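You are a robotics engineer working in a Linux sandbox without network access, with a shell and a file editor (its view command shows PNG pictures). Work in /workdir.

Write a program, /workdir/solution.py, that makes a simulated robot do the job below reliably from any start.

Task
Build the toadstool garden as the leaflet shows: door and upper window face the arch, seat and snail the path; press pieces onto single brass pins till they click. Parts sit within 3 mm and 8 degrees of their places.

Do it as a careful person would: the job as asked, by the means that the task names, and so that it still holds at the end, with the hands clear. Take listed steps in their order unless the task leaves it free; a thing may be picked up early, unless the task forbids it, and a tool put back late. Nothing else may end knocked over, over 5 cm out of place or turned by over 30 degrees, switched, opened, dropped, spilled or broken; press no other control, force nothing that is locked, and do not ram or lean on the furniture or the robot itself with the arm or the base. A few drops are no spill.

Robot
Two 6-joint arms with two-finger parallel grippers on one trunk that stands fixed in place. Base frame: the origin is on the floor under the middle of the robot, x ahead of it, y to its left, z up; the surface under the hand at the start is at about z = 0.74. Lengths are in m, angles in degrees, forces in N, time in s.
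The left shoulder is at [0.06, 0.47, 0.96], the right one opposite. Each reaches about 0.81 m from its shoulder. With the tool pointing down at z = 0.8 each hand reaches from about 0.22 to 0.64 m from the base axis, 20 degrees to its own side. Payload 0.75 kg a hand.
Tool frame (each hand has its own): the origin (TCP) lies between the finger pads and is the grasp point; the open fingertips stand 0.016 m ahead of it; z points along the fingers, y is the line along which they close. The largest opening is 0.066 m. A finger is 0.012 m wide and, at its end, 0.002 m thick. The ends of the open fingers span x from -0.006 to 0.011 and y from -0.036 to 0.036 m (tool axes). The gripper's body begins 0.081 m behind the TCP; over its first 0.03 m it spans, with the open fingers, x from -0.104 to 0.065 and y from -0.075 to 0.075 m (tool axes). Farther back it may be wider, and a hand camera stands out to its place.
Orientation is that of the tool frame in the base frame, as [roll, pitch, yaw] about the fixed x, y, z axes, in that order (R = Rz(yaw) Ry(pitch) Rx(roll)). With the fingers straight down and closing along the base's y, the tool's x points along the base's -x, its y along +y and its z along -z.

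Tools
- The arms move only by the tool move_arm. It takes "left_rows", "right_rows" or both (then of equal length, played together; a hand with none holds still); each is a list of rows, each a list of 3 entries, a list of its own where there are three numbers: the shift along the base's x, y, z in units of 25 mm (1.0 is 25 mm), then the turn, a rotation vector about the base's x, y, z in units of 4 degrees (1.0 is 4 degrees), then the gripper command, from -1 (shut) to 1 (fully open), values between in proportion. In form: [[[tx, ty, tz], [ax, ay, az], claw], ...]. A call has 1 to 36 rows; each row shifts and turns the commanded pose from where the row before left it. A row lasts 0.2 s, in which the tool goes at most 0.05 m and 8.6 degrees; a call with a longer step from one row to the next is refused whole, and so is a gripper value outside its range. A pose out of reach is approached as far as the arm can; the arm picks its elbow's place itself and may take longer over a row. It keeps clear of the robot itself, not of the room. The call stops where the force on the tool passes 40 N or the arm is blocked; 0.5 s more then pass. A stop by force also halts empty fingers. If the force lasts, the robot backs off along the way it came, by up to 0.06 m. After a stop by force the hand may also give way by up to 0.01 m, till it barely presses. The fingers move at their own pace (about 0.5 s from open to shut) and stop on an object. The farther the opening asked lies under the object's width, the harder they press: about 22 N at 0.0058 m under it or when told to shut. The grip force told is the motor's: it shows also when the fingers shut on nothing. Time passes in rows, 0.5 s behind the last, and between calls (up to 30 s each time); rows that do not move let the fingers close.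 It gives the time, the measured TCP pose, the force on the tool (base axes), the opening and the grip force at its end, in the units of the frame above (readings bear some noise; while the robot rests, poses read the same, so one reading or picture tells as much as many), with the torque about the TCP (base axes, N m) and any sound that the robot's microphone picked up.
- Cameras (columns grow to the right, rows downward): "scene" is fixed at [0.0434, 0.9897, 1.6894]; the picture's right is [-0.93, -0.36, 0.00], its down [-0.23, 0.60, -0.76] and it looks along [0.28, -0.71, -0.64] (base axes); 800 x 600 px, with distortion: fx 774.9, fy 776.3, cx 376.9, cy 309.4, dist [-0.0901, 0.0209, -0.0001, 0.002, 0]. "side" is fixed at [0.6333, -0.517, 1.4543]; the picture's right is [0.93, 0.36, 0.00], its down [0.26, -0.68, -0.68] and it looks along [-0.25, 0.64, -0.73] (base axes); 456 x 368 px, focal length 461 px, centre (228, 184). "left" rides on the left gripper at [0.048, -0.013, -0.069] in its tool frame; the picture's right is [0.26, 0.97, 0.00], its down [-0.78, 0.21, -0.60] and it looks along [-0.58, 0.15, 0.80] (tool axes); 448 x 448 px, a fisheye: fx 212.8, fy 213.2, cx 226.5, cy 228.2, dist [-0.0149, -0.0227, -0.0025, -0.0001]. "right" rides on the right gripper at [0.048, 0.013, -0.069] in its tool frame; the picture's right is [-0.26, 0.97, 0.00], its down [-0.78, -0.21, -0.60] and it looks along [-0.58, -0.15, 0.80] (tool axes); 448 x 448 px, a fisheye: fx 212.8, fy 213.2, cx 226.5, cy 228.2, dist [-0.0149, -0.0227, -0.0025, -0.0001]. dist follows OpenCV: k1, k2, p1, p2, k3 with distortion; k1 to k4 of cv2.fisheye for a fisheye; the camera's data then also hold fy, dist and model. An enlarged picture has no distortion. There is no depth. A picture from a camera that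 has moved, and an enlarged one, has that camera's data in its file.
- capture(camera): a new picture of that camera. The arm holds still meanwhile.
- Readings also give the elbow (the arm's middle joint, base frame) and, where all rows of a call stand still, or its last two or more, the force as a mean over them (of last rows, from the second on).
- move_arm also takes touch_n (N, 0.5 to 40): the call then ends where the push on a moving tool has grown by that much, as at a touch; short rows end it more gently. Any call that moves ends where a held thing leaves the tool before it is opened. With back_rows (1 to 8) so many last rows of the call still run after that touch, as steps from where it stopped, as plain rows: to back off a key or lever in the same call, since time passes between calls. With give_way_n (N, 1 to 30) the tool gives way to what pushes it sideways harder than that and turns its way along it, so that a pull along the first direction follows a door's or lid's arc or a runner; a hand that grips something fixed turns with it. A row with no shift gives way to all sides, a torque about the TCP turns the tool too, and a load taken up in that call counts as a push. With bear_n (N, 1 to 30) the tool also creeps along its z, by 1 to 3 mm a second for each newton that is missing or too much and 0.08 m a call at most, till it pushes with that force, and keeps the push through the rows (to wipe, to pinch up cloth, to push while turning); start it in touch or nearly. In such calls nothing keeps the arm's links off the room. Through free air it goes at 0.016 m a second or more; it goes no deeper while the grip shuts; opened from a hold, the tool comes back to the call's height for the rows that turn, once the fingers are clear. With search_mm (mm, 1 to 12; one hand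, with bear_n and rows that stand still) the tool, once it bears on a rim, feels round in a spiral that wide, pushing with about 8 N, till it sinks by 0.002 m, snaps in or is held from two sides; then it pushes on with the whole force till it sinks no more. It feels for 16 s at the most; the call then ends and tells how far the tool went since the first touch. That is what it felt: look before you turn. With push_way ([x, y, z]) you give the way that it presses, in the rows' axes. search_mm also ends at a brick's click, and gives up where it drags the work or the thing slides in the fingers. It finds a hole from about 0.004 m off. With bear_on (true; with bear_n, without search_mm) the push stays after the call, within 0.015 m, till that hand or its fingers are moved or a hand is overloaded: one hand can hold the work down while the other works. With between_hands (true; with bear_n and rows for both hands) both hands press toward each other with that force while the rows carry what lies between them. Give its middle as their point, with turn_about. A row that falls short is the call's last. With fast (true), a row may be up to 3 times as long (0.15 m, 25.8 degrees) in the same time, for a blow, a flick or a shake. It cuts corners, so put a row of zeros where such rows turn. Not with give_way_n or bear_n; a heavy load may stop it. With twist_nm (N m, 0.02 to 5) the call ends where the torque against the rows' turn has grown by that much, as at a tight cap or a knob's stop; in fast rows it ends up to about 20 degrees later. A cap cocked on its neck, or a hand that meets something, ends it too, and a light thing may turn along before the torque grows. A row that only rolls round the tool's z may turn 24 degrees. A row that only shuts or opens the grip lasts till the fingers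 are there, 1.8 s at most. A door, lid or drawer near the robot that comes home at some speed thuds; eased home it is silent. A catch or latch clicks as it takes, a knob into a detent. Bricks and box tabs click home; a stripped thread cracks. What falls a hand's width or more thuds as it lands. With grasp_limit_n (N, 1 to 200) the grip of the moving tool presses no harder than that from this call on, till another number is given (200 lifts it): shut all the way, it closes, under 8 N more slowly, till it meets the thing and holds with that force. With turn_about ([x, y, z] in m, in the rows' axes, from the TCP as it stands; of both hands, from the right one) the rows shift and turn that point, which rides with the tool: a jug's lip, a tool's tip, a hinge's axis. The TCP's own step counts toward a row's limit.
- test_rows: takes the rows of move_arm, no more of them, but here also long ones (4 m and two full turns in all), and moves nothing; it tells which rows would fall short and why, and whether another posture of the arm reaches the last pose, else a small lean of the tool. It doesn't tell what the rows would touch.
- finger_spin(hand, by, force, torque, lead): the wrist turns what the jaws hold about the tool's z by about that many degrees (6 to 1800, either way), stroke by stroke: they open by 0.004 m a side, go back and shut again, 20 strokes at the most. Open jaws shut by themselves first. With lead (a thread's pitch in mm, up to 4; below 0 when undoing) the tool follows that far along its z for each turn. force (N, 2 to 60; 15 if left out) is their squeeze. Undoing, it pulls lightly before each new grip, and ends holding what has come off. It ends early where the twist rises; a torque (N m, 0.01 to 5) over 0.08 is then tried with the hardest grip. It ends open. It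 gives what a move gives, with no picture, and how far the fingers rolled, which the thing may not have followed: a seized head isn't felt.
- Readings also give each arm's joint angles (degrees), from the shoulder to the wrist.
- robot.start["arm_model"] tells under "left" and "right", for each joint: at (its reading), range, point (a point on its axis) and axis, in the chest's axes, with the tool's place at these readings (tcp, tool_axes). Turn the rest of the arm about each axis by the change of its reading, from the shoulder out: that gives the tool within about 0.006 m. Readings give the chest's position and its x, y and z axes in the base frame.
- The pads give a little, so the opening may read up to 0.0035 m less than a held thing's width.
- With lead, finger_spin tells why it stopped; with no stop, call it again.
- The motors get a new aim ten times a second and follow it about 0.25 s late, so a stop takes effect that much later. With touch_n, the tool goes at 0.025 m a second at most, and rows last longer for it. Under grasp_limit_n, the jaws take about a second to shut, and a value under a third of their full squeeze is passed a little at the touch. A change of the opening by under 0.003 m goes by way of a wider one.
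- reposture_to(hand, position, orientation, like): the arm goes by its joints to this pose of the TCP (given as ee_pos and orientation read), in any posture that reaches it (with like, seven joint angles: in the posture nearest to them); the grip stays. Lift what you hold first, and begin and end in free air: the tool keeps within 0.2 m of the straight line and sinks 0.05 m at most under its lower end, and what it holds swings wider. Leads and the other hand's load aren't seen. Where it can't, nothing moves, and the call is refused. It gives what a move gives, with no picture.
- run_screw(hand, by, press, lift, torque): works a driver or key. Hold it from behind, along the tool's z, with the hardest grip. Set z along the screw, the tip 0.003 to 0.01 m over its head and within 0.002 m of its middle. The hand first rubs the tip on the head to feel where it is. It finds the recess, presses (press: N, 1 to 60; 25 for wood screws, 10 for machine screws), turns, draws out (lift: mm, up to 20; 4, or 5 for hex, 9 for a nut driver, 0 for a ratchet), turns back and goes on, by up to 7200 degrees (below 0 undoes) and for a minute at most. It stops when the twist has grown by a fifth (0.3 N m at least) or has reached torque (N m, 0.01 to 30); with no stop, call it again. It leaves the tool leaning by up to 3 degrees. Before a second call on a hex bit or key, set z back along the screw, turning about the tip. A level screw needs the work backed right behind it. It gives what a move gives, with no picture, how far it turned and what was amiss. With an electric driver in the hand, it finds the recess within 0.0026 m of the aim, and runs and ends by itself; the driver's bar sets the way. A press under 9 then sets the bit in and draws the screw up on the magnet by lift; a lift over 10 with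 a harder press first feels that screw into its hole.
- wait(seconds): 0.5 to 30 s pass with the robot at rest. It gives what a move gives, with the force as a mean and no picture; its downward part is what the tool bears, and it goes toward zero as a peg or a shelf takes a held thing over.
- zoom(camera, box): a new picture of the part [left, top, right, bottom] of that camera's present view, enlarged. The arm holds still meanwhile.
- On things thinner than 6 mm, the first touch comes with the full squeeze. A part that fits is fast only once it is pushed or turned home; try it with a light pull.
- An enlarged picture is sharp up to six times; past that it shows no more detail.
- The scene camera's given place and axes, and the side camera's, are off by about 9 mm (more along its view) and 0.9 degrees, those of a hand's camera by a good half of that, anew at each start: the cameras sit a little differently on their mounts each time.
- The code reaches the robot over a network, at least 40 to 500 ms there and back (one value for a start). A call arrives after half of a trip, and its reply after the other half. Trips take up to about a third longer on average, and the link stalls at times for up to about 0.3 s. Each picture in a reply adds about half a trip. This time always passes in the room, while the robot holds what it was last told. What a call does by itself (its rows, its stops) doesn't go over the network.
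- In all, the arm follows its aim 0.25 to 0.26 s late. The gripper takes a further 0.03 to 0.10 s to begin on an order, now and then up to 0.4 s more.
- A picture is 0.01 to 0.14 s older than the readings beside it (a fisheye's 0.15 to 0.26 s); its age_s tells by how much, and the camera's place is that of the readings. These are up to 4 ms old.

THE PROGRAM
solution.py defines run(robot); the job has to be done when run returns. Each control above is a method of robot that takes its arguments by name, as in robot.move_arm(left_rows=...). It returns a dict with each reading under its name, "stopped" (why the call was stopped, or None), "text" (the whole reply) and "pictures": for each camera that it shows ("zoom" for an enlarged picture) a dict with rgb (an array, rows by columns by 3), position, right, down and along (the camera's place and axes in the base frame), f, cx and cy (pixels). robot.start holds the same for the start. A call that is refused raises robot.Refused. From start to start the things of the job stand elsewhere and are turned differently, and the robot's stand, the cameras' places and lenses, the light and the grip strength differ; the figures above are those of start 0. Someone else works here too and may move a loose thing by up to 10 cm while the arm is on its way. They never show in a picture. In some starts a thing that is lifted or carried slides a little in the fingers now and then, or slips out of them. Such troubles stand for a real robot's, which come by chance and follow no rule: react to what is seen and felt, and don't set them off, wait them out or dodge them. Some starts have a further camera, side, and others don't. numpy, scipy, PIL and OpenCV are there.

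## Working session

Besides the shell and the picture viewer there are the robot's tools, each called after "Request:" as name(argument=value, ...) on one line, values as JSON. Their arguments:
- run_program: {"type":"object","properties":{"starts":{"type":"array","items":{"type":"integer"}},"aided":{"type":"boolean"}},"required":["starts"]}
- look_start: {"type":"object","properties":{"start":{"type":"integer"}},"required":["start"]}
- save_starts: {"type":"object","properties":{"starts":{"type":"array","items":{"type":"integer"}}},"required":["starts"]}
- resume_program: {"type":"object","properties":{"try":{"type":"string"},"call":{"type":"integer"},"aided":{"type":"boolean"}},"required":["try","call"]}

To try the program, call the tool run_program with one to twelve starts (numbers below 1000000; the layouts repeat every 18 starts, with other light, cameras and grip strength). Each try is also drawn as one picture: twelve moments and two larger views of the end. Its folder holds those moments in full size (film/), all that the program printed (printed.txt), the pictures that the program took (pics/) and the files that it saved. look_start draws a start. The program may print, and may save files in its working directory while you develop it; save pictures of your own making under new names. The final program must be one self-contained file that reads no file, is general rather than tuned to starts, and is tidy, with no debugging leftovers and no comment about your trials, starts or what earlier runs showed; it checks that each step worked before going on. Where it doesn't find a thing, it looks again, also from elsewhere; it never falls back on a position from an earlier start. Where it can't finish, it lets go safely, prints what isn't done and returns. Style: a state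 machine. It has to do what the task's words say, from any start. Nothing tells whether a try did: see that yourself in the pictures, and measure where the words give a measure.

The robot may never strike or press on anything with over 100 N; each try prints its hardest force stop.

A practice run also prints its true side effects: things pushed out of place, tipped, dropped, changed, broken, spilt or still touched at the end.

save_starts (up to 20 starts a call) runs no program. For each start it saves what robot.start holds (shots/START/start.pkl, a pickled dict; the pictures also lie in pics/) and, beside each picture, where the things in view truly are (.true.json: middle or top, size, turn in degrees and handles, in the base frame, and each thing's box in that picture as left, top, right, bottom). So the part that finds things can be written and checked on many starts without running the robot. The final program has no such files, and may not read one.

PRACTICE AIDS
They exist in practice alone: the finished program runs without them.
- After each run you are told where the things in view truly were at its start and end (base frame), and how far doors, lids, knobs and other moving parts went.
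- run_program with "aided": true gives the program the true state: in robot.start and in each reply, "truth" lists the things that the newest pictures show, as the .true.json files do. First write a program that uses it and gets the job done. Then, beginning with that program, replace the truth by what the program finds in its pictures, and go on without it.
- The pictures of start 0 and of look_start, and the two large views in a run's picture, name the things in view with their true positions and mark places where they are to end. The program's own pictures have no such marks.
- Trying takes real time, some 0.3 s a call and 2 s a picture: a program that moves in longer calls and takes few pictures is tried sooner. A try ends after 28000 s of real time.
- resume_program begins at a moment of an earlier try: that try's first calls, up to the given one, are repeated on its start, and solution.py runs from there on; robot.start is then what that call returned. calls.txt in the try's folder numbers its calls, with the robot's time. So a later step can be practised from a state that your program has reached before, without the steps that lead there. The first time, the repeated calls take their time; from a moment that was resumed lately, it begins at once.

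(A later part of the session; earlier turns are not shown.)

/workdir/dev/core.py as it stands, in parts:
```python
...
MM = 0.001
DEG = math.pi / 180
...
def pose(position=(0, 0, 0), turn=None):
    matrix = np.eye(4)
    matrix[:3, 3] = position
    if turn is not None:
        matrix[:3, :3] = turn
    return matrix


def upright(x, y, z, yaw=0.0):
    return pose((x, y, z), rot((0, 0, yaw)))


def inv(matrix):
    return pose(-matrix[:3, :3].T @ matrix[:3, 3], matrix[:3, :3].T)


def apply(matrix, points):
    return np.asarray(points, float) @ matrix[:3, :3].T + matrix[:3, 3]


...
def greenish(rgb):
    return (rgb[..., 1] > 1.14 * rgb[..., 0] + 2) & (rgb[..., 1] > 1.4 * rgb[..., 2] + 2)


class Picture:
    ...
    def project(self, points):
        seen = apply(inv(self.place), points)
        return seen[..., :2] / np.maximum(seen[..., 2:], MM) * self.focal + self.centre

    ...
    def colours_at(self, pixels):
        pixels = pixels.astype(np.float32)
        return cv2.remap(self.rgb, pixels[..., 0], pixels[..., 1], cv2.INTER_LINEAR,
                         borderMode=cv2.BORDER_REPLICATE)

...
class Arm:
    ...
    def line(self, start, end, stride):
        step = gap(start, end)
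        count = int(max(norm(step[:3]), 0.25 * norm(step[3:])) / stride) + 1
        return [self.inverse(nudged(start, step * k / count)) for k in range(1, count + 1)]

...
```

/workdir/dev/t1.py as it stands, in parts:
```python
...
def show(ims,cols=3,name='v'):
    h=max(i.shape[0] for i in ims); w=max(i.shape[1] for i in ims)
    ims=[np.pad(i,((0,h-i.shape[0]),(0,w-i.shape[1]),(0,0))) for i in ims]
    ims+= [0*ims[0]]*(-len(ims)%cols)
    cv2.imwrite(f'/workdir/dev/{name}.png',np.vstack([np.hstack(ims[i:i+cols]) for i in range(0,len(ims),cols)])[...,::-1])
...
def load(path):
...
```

View /workdir/dev/v.png

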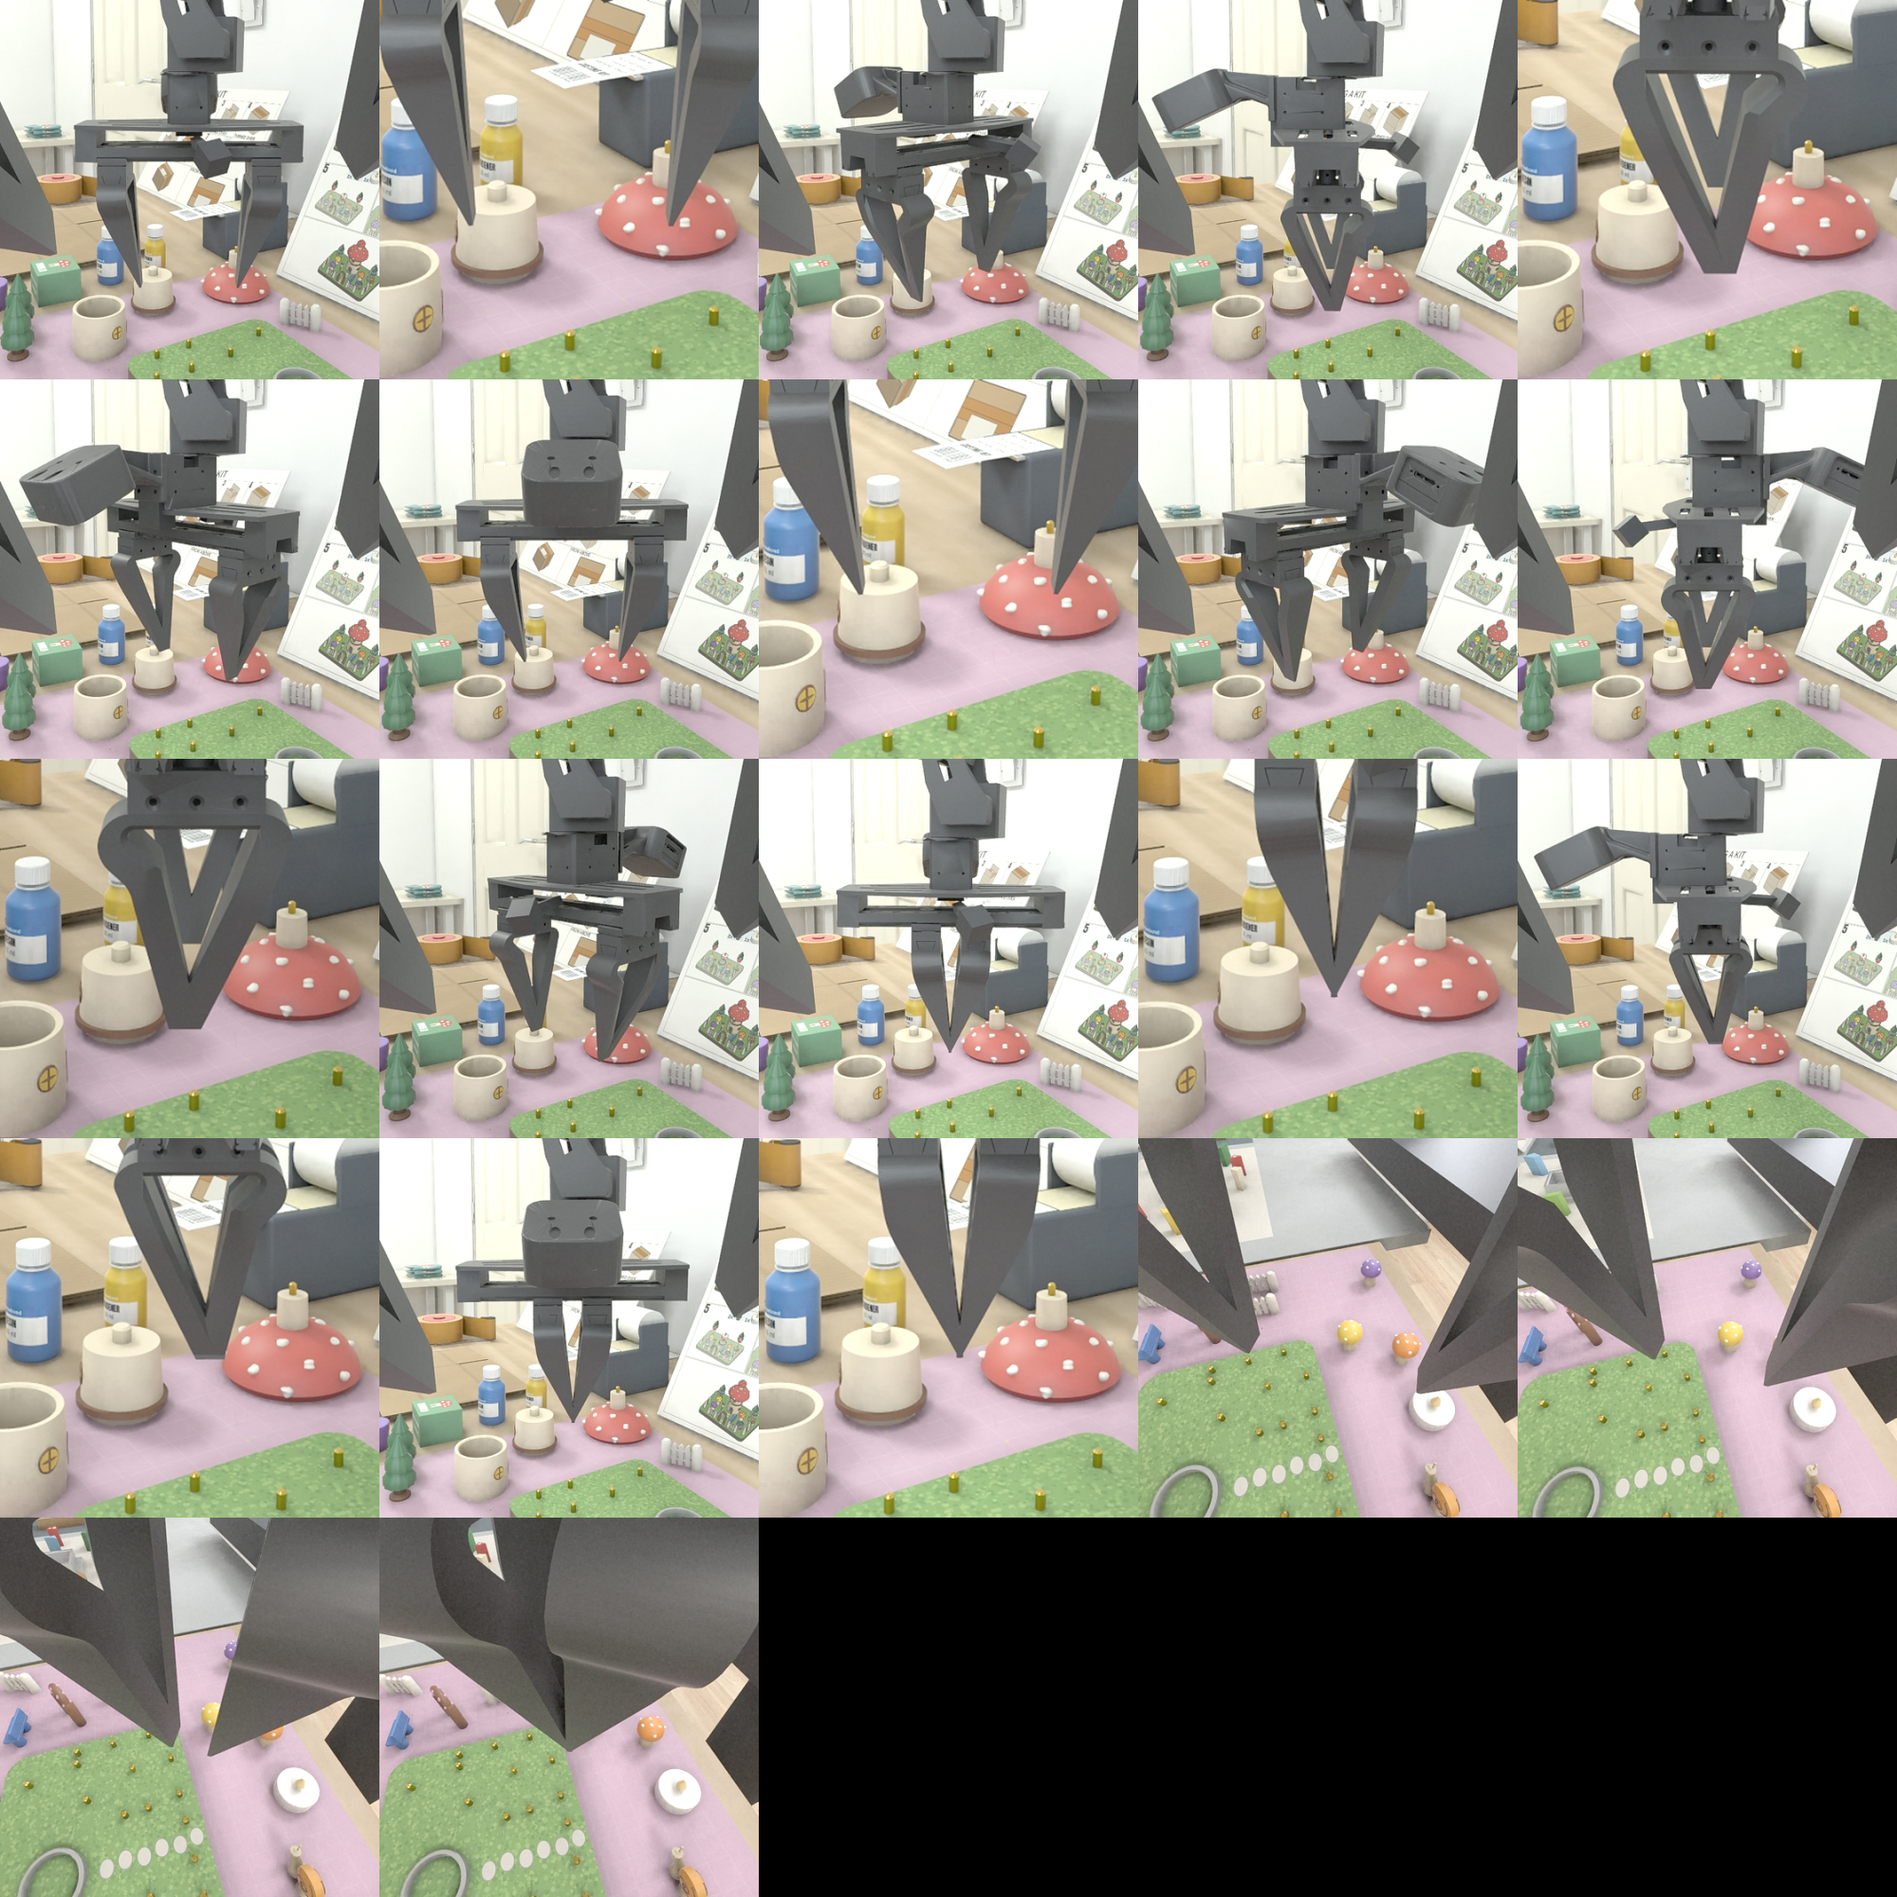

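```bash
cd /workdir && cat >> dev/t1.py <<'E'

def section(pic,place,axis,level,ur,vr,sc=4,grid=10,gamma=0.6,gain=1.0):
    """picture drawn on a plane of the frame; axis = normal (0: x -> u=y ; 1: y -> u=x; or a vector u), v = z up"""
    u=np.arange(ur[0],ur[1],1/sc); v=np.arange(vr[1],vr[0],-1/sc); U,V=np.meshgrid(u,v); L=np.full_like(U,level)
    P=np.stack([L,U,V] if axis==0 else [U,L,V] if axis==1 else [U,V,L],-1)*MM
    im=(255*np.clip(pic.colours_at(pic.project(apply(place,P)))*gain/255,0,1)**gamma).astype(np.uint8)
    ov=im.copy()
    for g in range(int(np.ceil(ur[0]/grid))*grid,ur[1],grid):
        x=int(round((g-ur[0])*sc)); cv2.line(ov,(x,0),(x,9999),(0,0,255) if g else (255,0,0),1); cv2.putText(im,str(g),(x+1,10),0,0.35,(0,0,0),1); cv2.putText(ov,str(g),(x+1,10),0,0.35,(0,0,0),1)
    for g in range(int(np.ceil(vr[0]/grid))*grid,vr[1],grid):
        y=int(round((vr[1]-g)*sc)); cv2.line(ov,(0,y),(9999,y),(0,0,255) if g else (255,0,0),1); cv2.putText(im,str(g),(1,y-1),0,0.35,(0,0,0),1); cv2.putText(ov,str(g),(1,y-1),0,0.35,(0,0,0),1)
    return cv2.addWeighted(im,0.7,ov,0.3,0)
E
python - <<'E'
import sys; sys.path.insert(0,'/workdir/dev')
from t1 import *
D=load('runs/010_start0/data.pkl'); S=[s for s in D['shots'] if s['tag'] in('hand','own')]
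F=pose((0,0,0),np.diag([1.,-1,-1]))
show([section(S[14]['pic'],S[14]['other']@F,1,0,(-120,80),(-30,190)),section(S[12]['pic'],S[12]['other']@F,0,0,(-100,100),(-30,190)),
 section(S[15]['pic'],S[15]['other']@F,1,0,(-50,50),(-25,60),8,5),section(S[1]['pic'],S[1]['other']@F,0,8,(-60,60),(-25,60),7,5)],2)
E
```

```text
(no output)
```

View /workdir/dev/v.png

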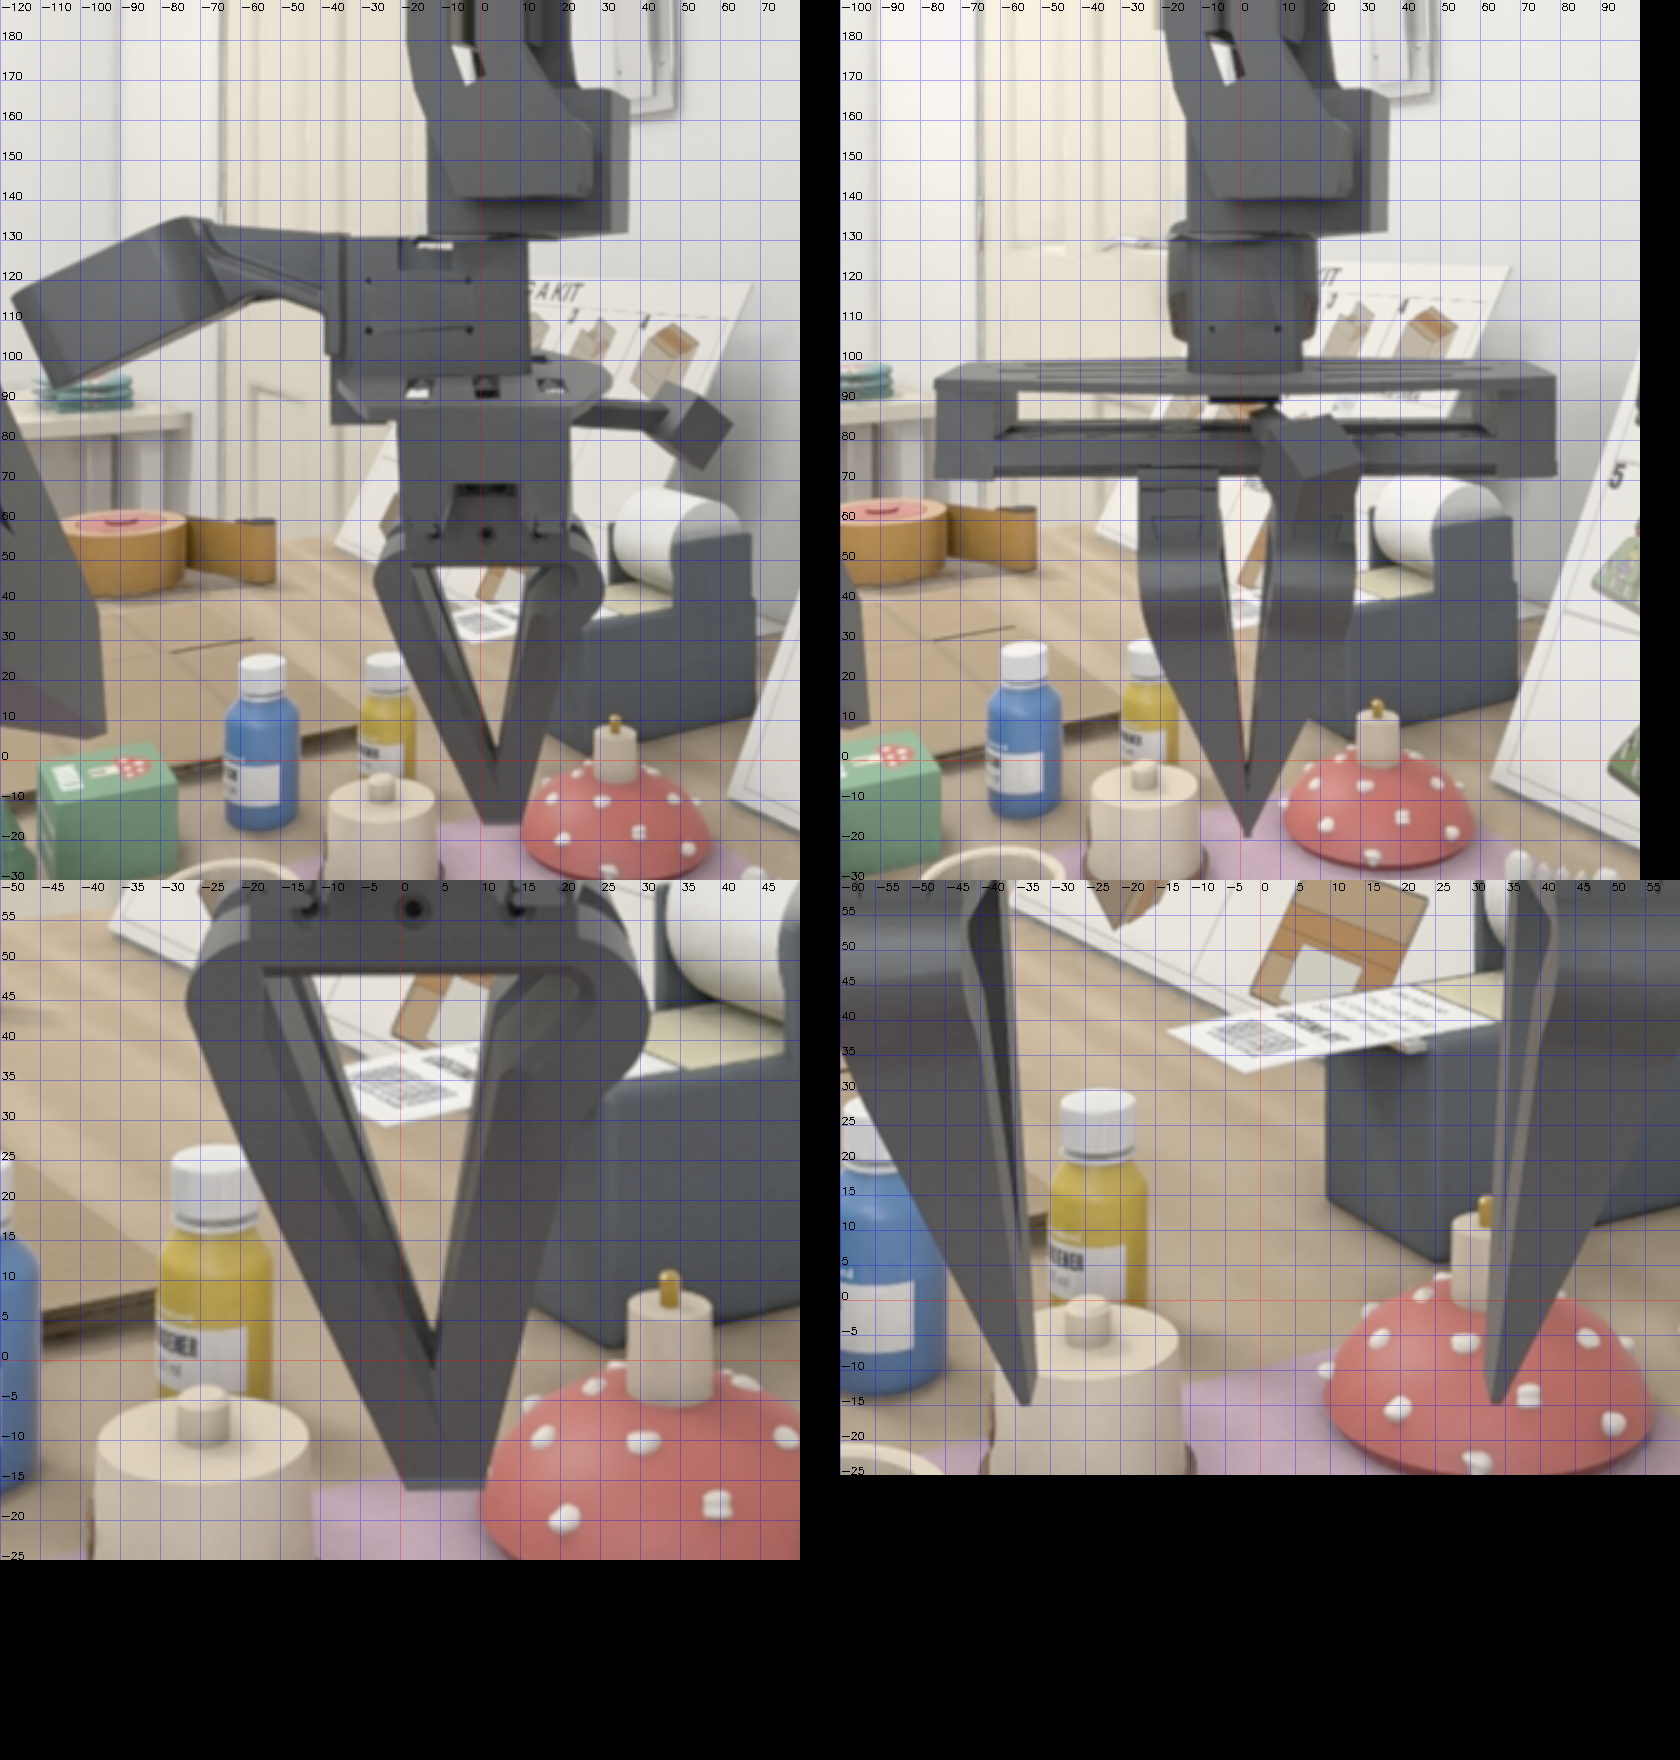

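```bash
cd /workdir
python - <<'E'
import sys; sys.path.insert(0,'/workdir/dev')
from t1 import *
D=load('runs/009_start1/data.pkl')
out=[]
for s in D['shots'][::2]:
    im=s['pic'].rgb+1; u=np.log(im[...,0]/im[...,1]); v=np.log(im[...,2]/im[...,1]); l=im.mean(2)
    m=(u>0.12)&(v>0.05)&(u<0.4)&(v<0.3)&(l>50); g=greenish(im)
    out.append(f"{s['side'][0]} {l.mean():.0f} mat {np.median(l[m]):.0f} {np.median(u[m]):.2f} {np.median(v[m]):.2f}"+(f" g {np.median(l[g]):.0f} {np.median(u[g]):.2f} {np.median(v[g]):.2f}" if g.mean()>0.1 else ''))
print(' | '.join(out))
S=[s for s in D['shots'] if 'P' in s]
ims=[]
for i,P,z,h in [(1,None,0,0),(23,None,0,0),(26,None,0,0),(30,None,0,0),(29,None,0,0),(31,None,0,0),(32,None,0,0),(49,None,0,0)]:
    s=S[i]; ims.append(np.clip(s['data']['rgb']*1.4,0,255).astype(np.uint8)[::-1,::-1])
show(ims,4)
E
```

```text
l 117 mat 144 0.22 0.12 g 93 -0.28 -0.59 | l 98 mat 131 0.22 0.13 g 87 -0.29 -0.59 | l 92 mat 127 0.22 0.12 g 88 -0.29 -0.60 | l 89 mat 122 0.22 0.13 g 85 -0.29 -0.60 | r 118 mat 142 0.22 0.13 g 93 -0.28 -0.59 | r 82 mat 102 0.23 0.12 g 79 -0.29 -0.61 | r 93 mat 133 0.22 0.13 g 89 -0.29 -0.59 | l 132 mat 135 0.22 0.13 | l 98 mat 124 0.23 0.13 | l 132 mat 147 0.21 0.12 | l 114 mat 111 0.23 0.11 | l 108 mat 116 0.23 0.12 | l 132 mat 126 0.23 0.12 | l 123 mat 133 0.22 0.11 | l 105 mat 136 0.24 0.12 | l 111 mat 131 0.22 0.12 | l 115 mat 129 0.23 0.12 | r 128 mat 129 0.23 0.13 | r 128 mat 140 0.21 0.12 | r 128 mat 133 0.23 0.13 | r 112 mat 122 0.23 0.13 | r 103 mat 113 0.23 0.14 | r 117 mat 125 0.23 0.14 | r 123 mat 123 0.23 0.12 | r 76 mat 115 0.23 0.13 | r 119 mat 141 0.21 0.13 | r 137 mat 139 0.23 0.13 | r 128 mat 150 0.22 0.12 | r 127 mat 134 0.23 0.13 | r 85 mat 111 0.24 0.13 | r 102 mat 135 0.22 0.13 | r 121 mat 132 0.23 0.13 | r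 135 mat 147 0.22 0.13 | r 132 mat 145 0.23 0.13
```

View /workdir/dev/v.png

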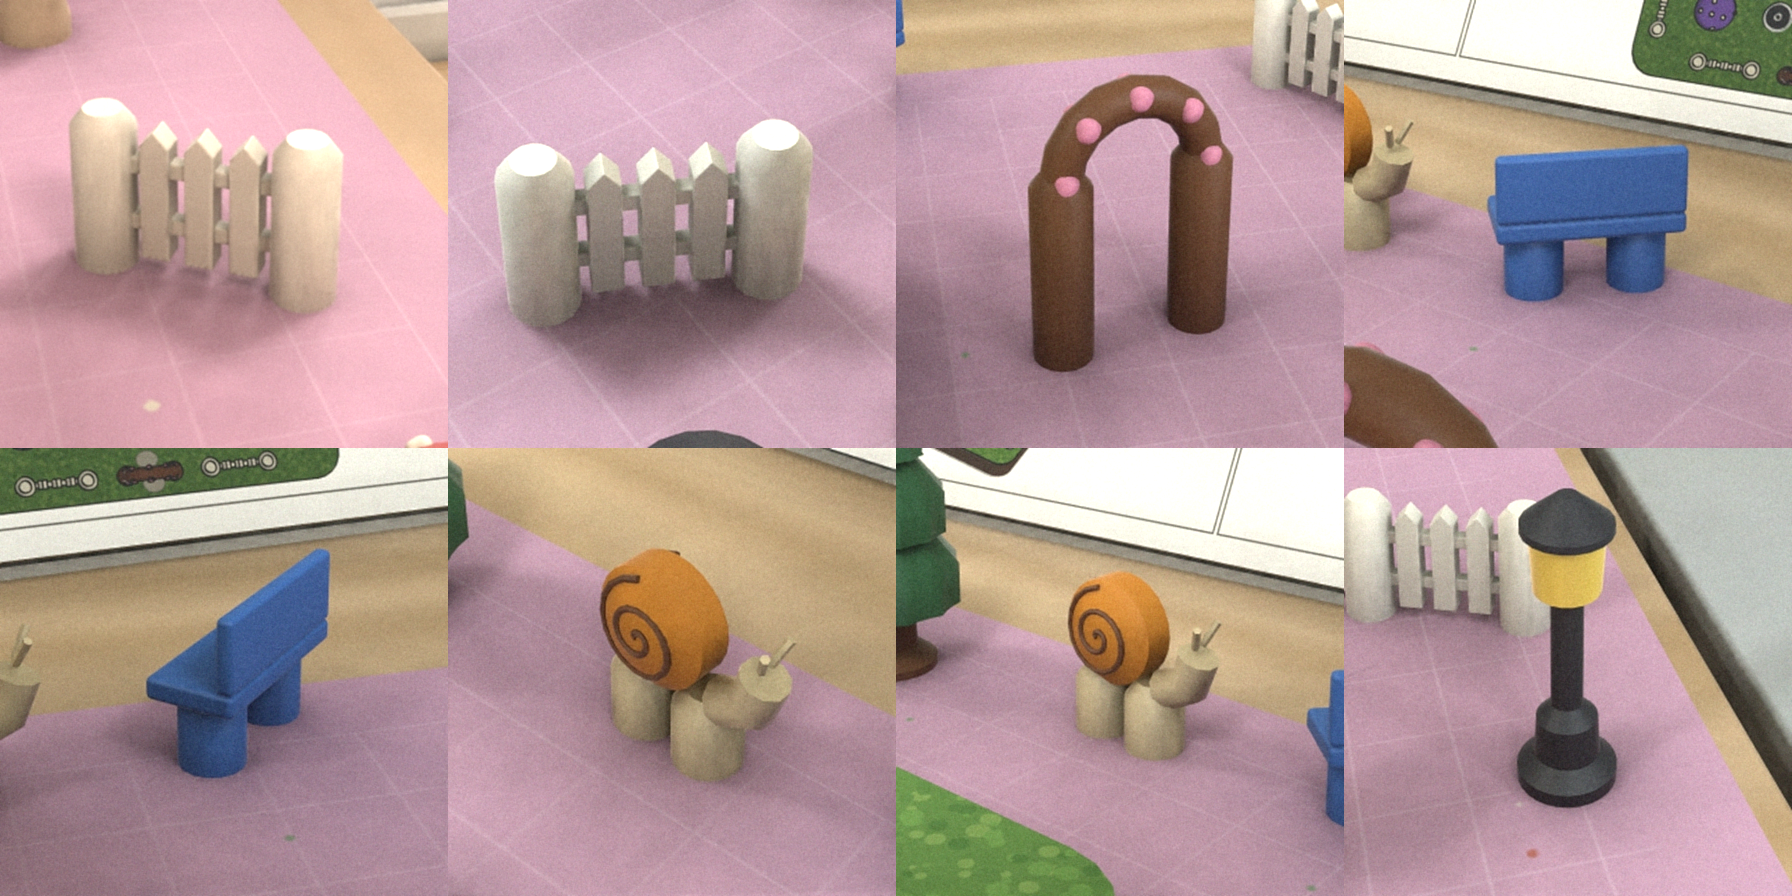

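```bash
cd /workdir && cat > dev/t2.py <<'E'
from t1 import *
D=load('/workdir/runs/009_start1/data.pkl'); S=[s for s in D['shots'] if 'P' in s]
tb=D['truth'][0]; C=D['base']@inv(upright(*tb['centre'][:2],0.758,tb['yaw']*DEG))
def guess(s):
    t=[x for x in D['truth'] if norm(np.array(x['centre'])-s['P'])<1e-3]
    return C@upright(*s['P'][:2],0.74,t[0]['yaw']*DEG) if t else upright(*s['P'][:2],D['base'][2,3]-0.018)
def facing(s):
    g=guess(s); d=g[:3,3]-s['pic'].place[:3,3]; return upright(*g[:3,3],math.atan2(d[1],d[0])-math.pi/2)
E
python - <<'E'
import sys; sys.path.insert(0,'/workdir/dev')
from t2 import *
print([(x['name'][-6:],x['size']) for x in D['truth']][4:])
ims=[section(S[i]['pic'],guess(S[i]),1,0,(-30,30),(-8,60),7,5,0.8,1.3) for i in (23,26,30,32)]
ims.append(section(S[29]['pic'],guess(S[29]),0,-18,(-30,30),(-8,60),7,5,0.8,1.3))
ims+=[section(S[i]['pic'],facing(S[i]),1,0,(-30,30),(-8,70),7,5,0.8,1.3) for i in (6,16,35,39,44,50)]
ims+=[section(S[i]['pic'],facing(S[i]),1,0,(-35,35),(-20,60),6,5,0.8,1.3) for i in (8,11)]
ims+=[section(S[i]['pic'],facing(S[i]),1,0,(-52,52),(-35,70),4,10,0.8,1.3) for i in (14,)]
show(ims,5)
for i in (6,16,35,39,44,50,8,11,14):
    d=guess(S[i])[:3,3]+(0,0,.02)-S[i]['pic'].place[:3,3]; print(i,round(math.degrees(math.asin(-d[2]/norm(d)))),end='; ')
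E
```

```text
[(' fence', [0.048, 0.012, 0.03]), ('e arch', [0.04, 0.012, 0.056]), ('n seat', [0.036, 0.016, 0.03]), (' snail', [0.034, 0.012, 0.032]), (' light', [0.037, 0.037, 0.034]), ('storey', [0.058, 0.057, 0.046]), ('storey', [0.057, 0.057, 0.054]), ('e roof', [0.094, 0.094, 0.062]), ('e well', [0.029, 0.029, 0.02]), ('dstool', [0.028, 0.028, 0.036]), ('dstool', [0.028, 0.028, 0.036]), ('dstool', [0.028, 0.028, 0.036])]
6 44; 16 29; 35 35; 39 36; 44 38; 50 38; 8 32; 11 33; 14 34; 
```

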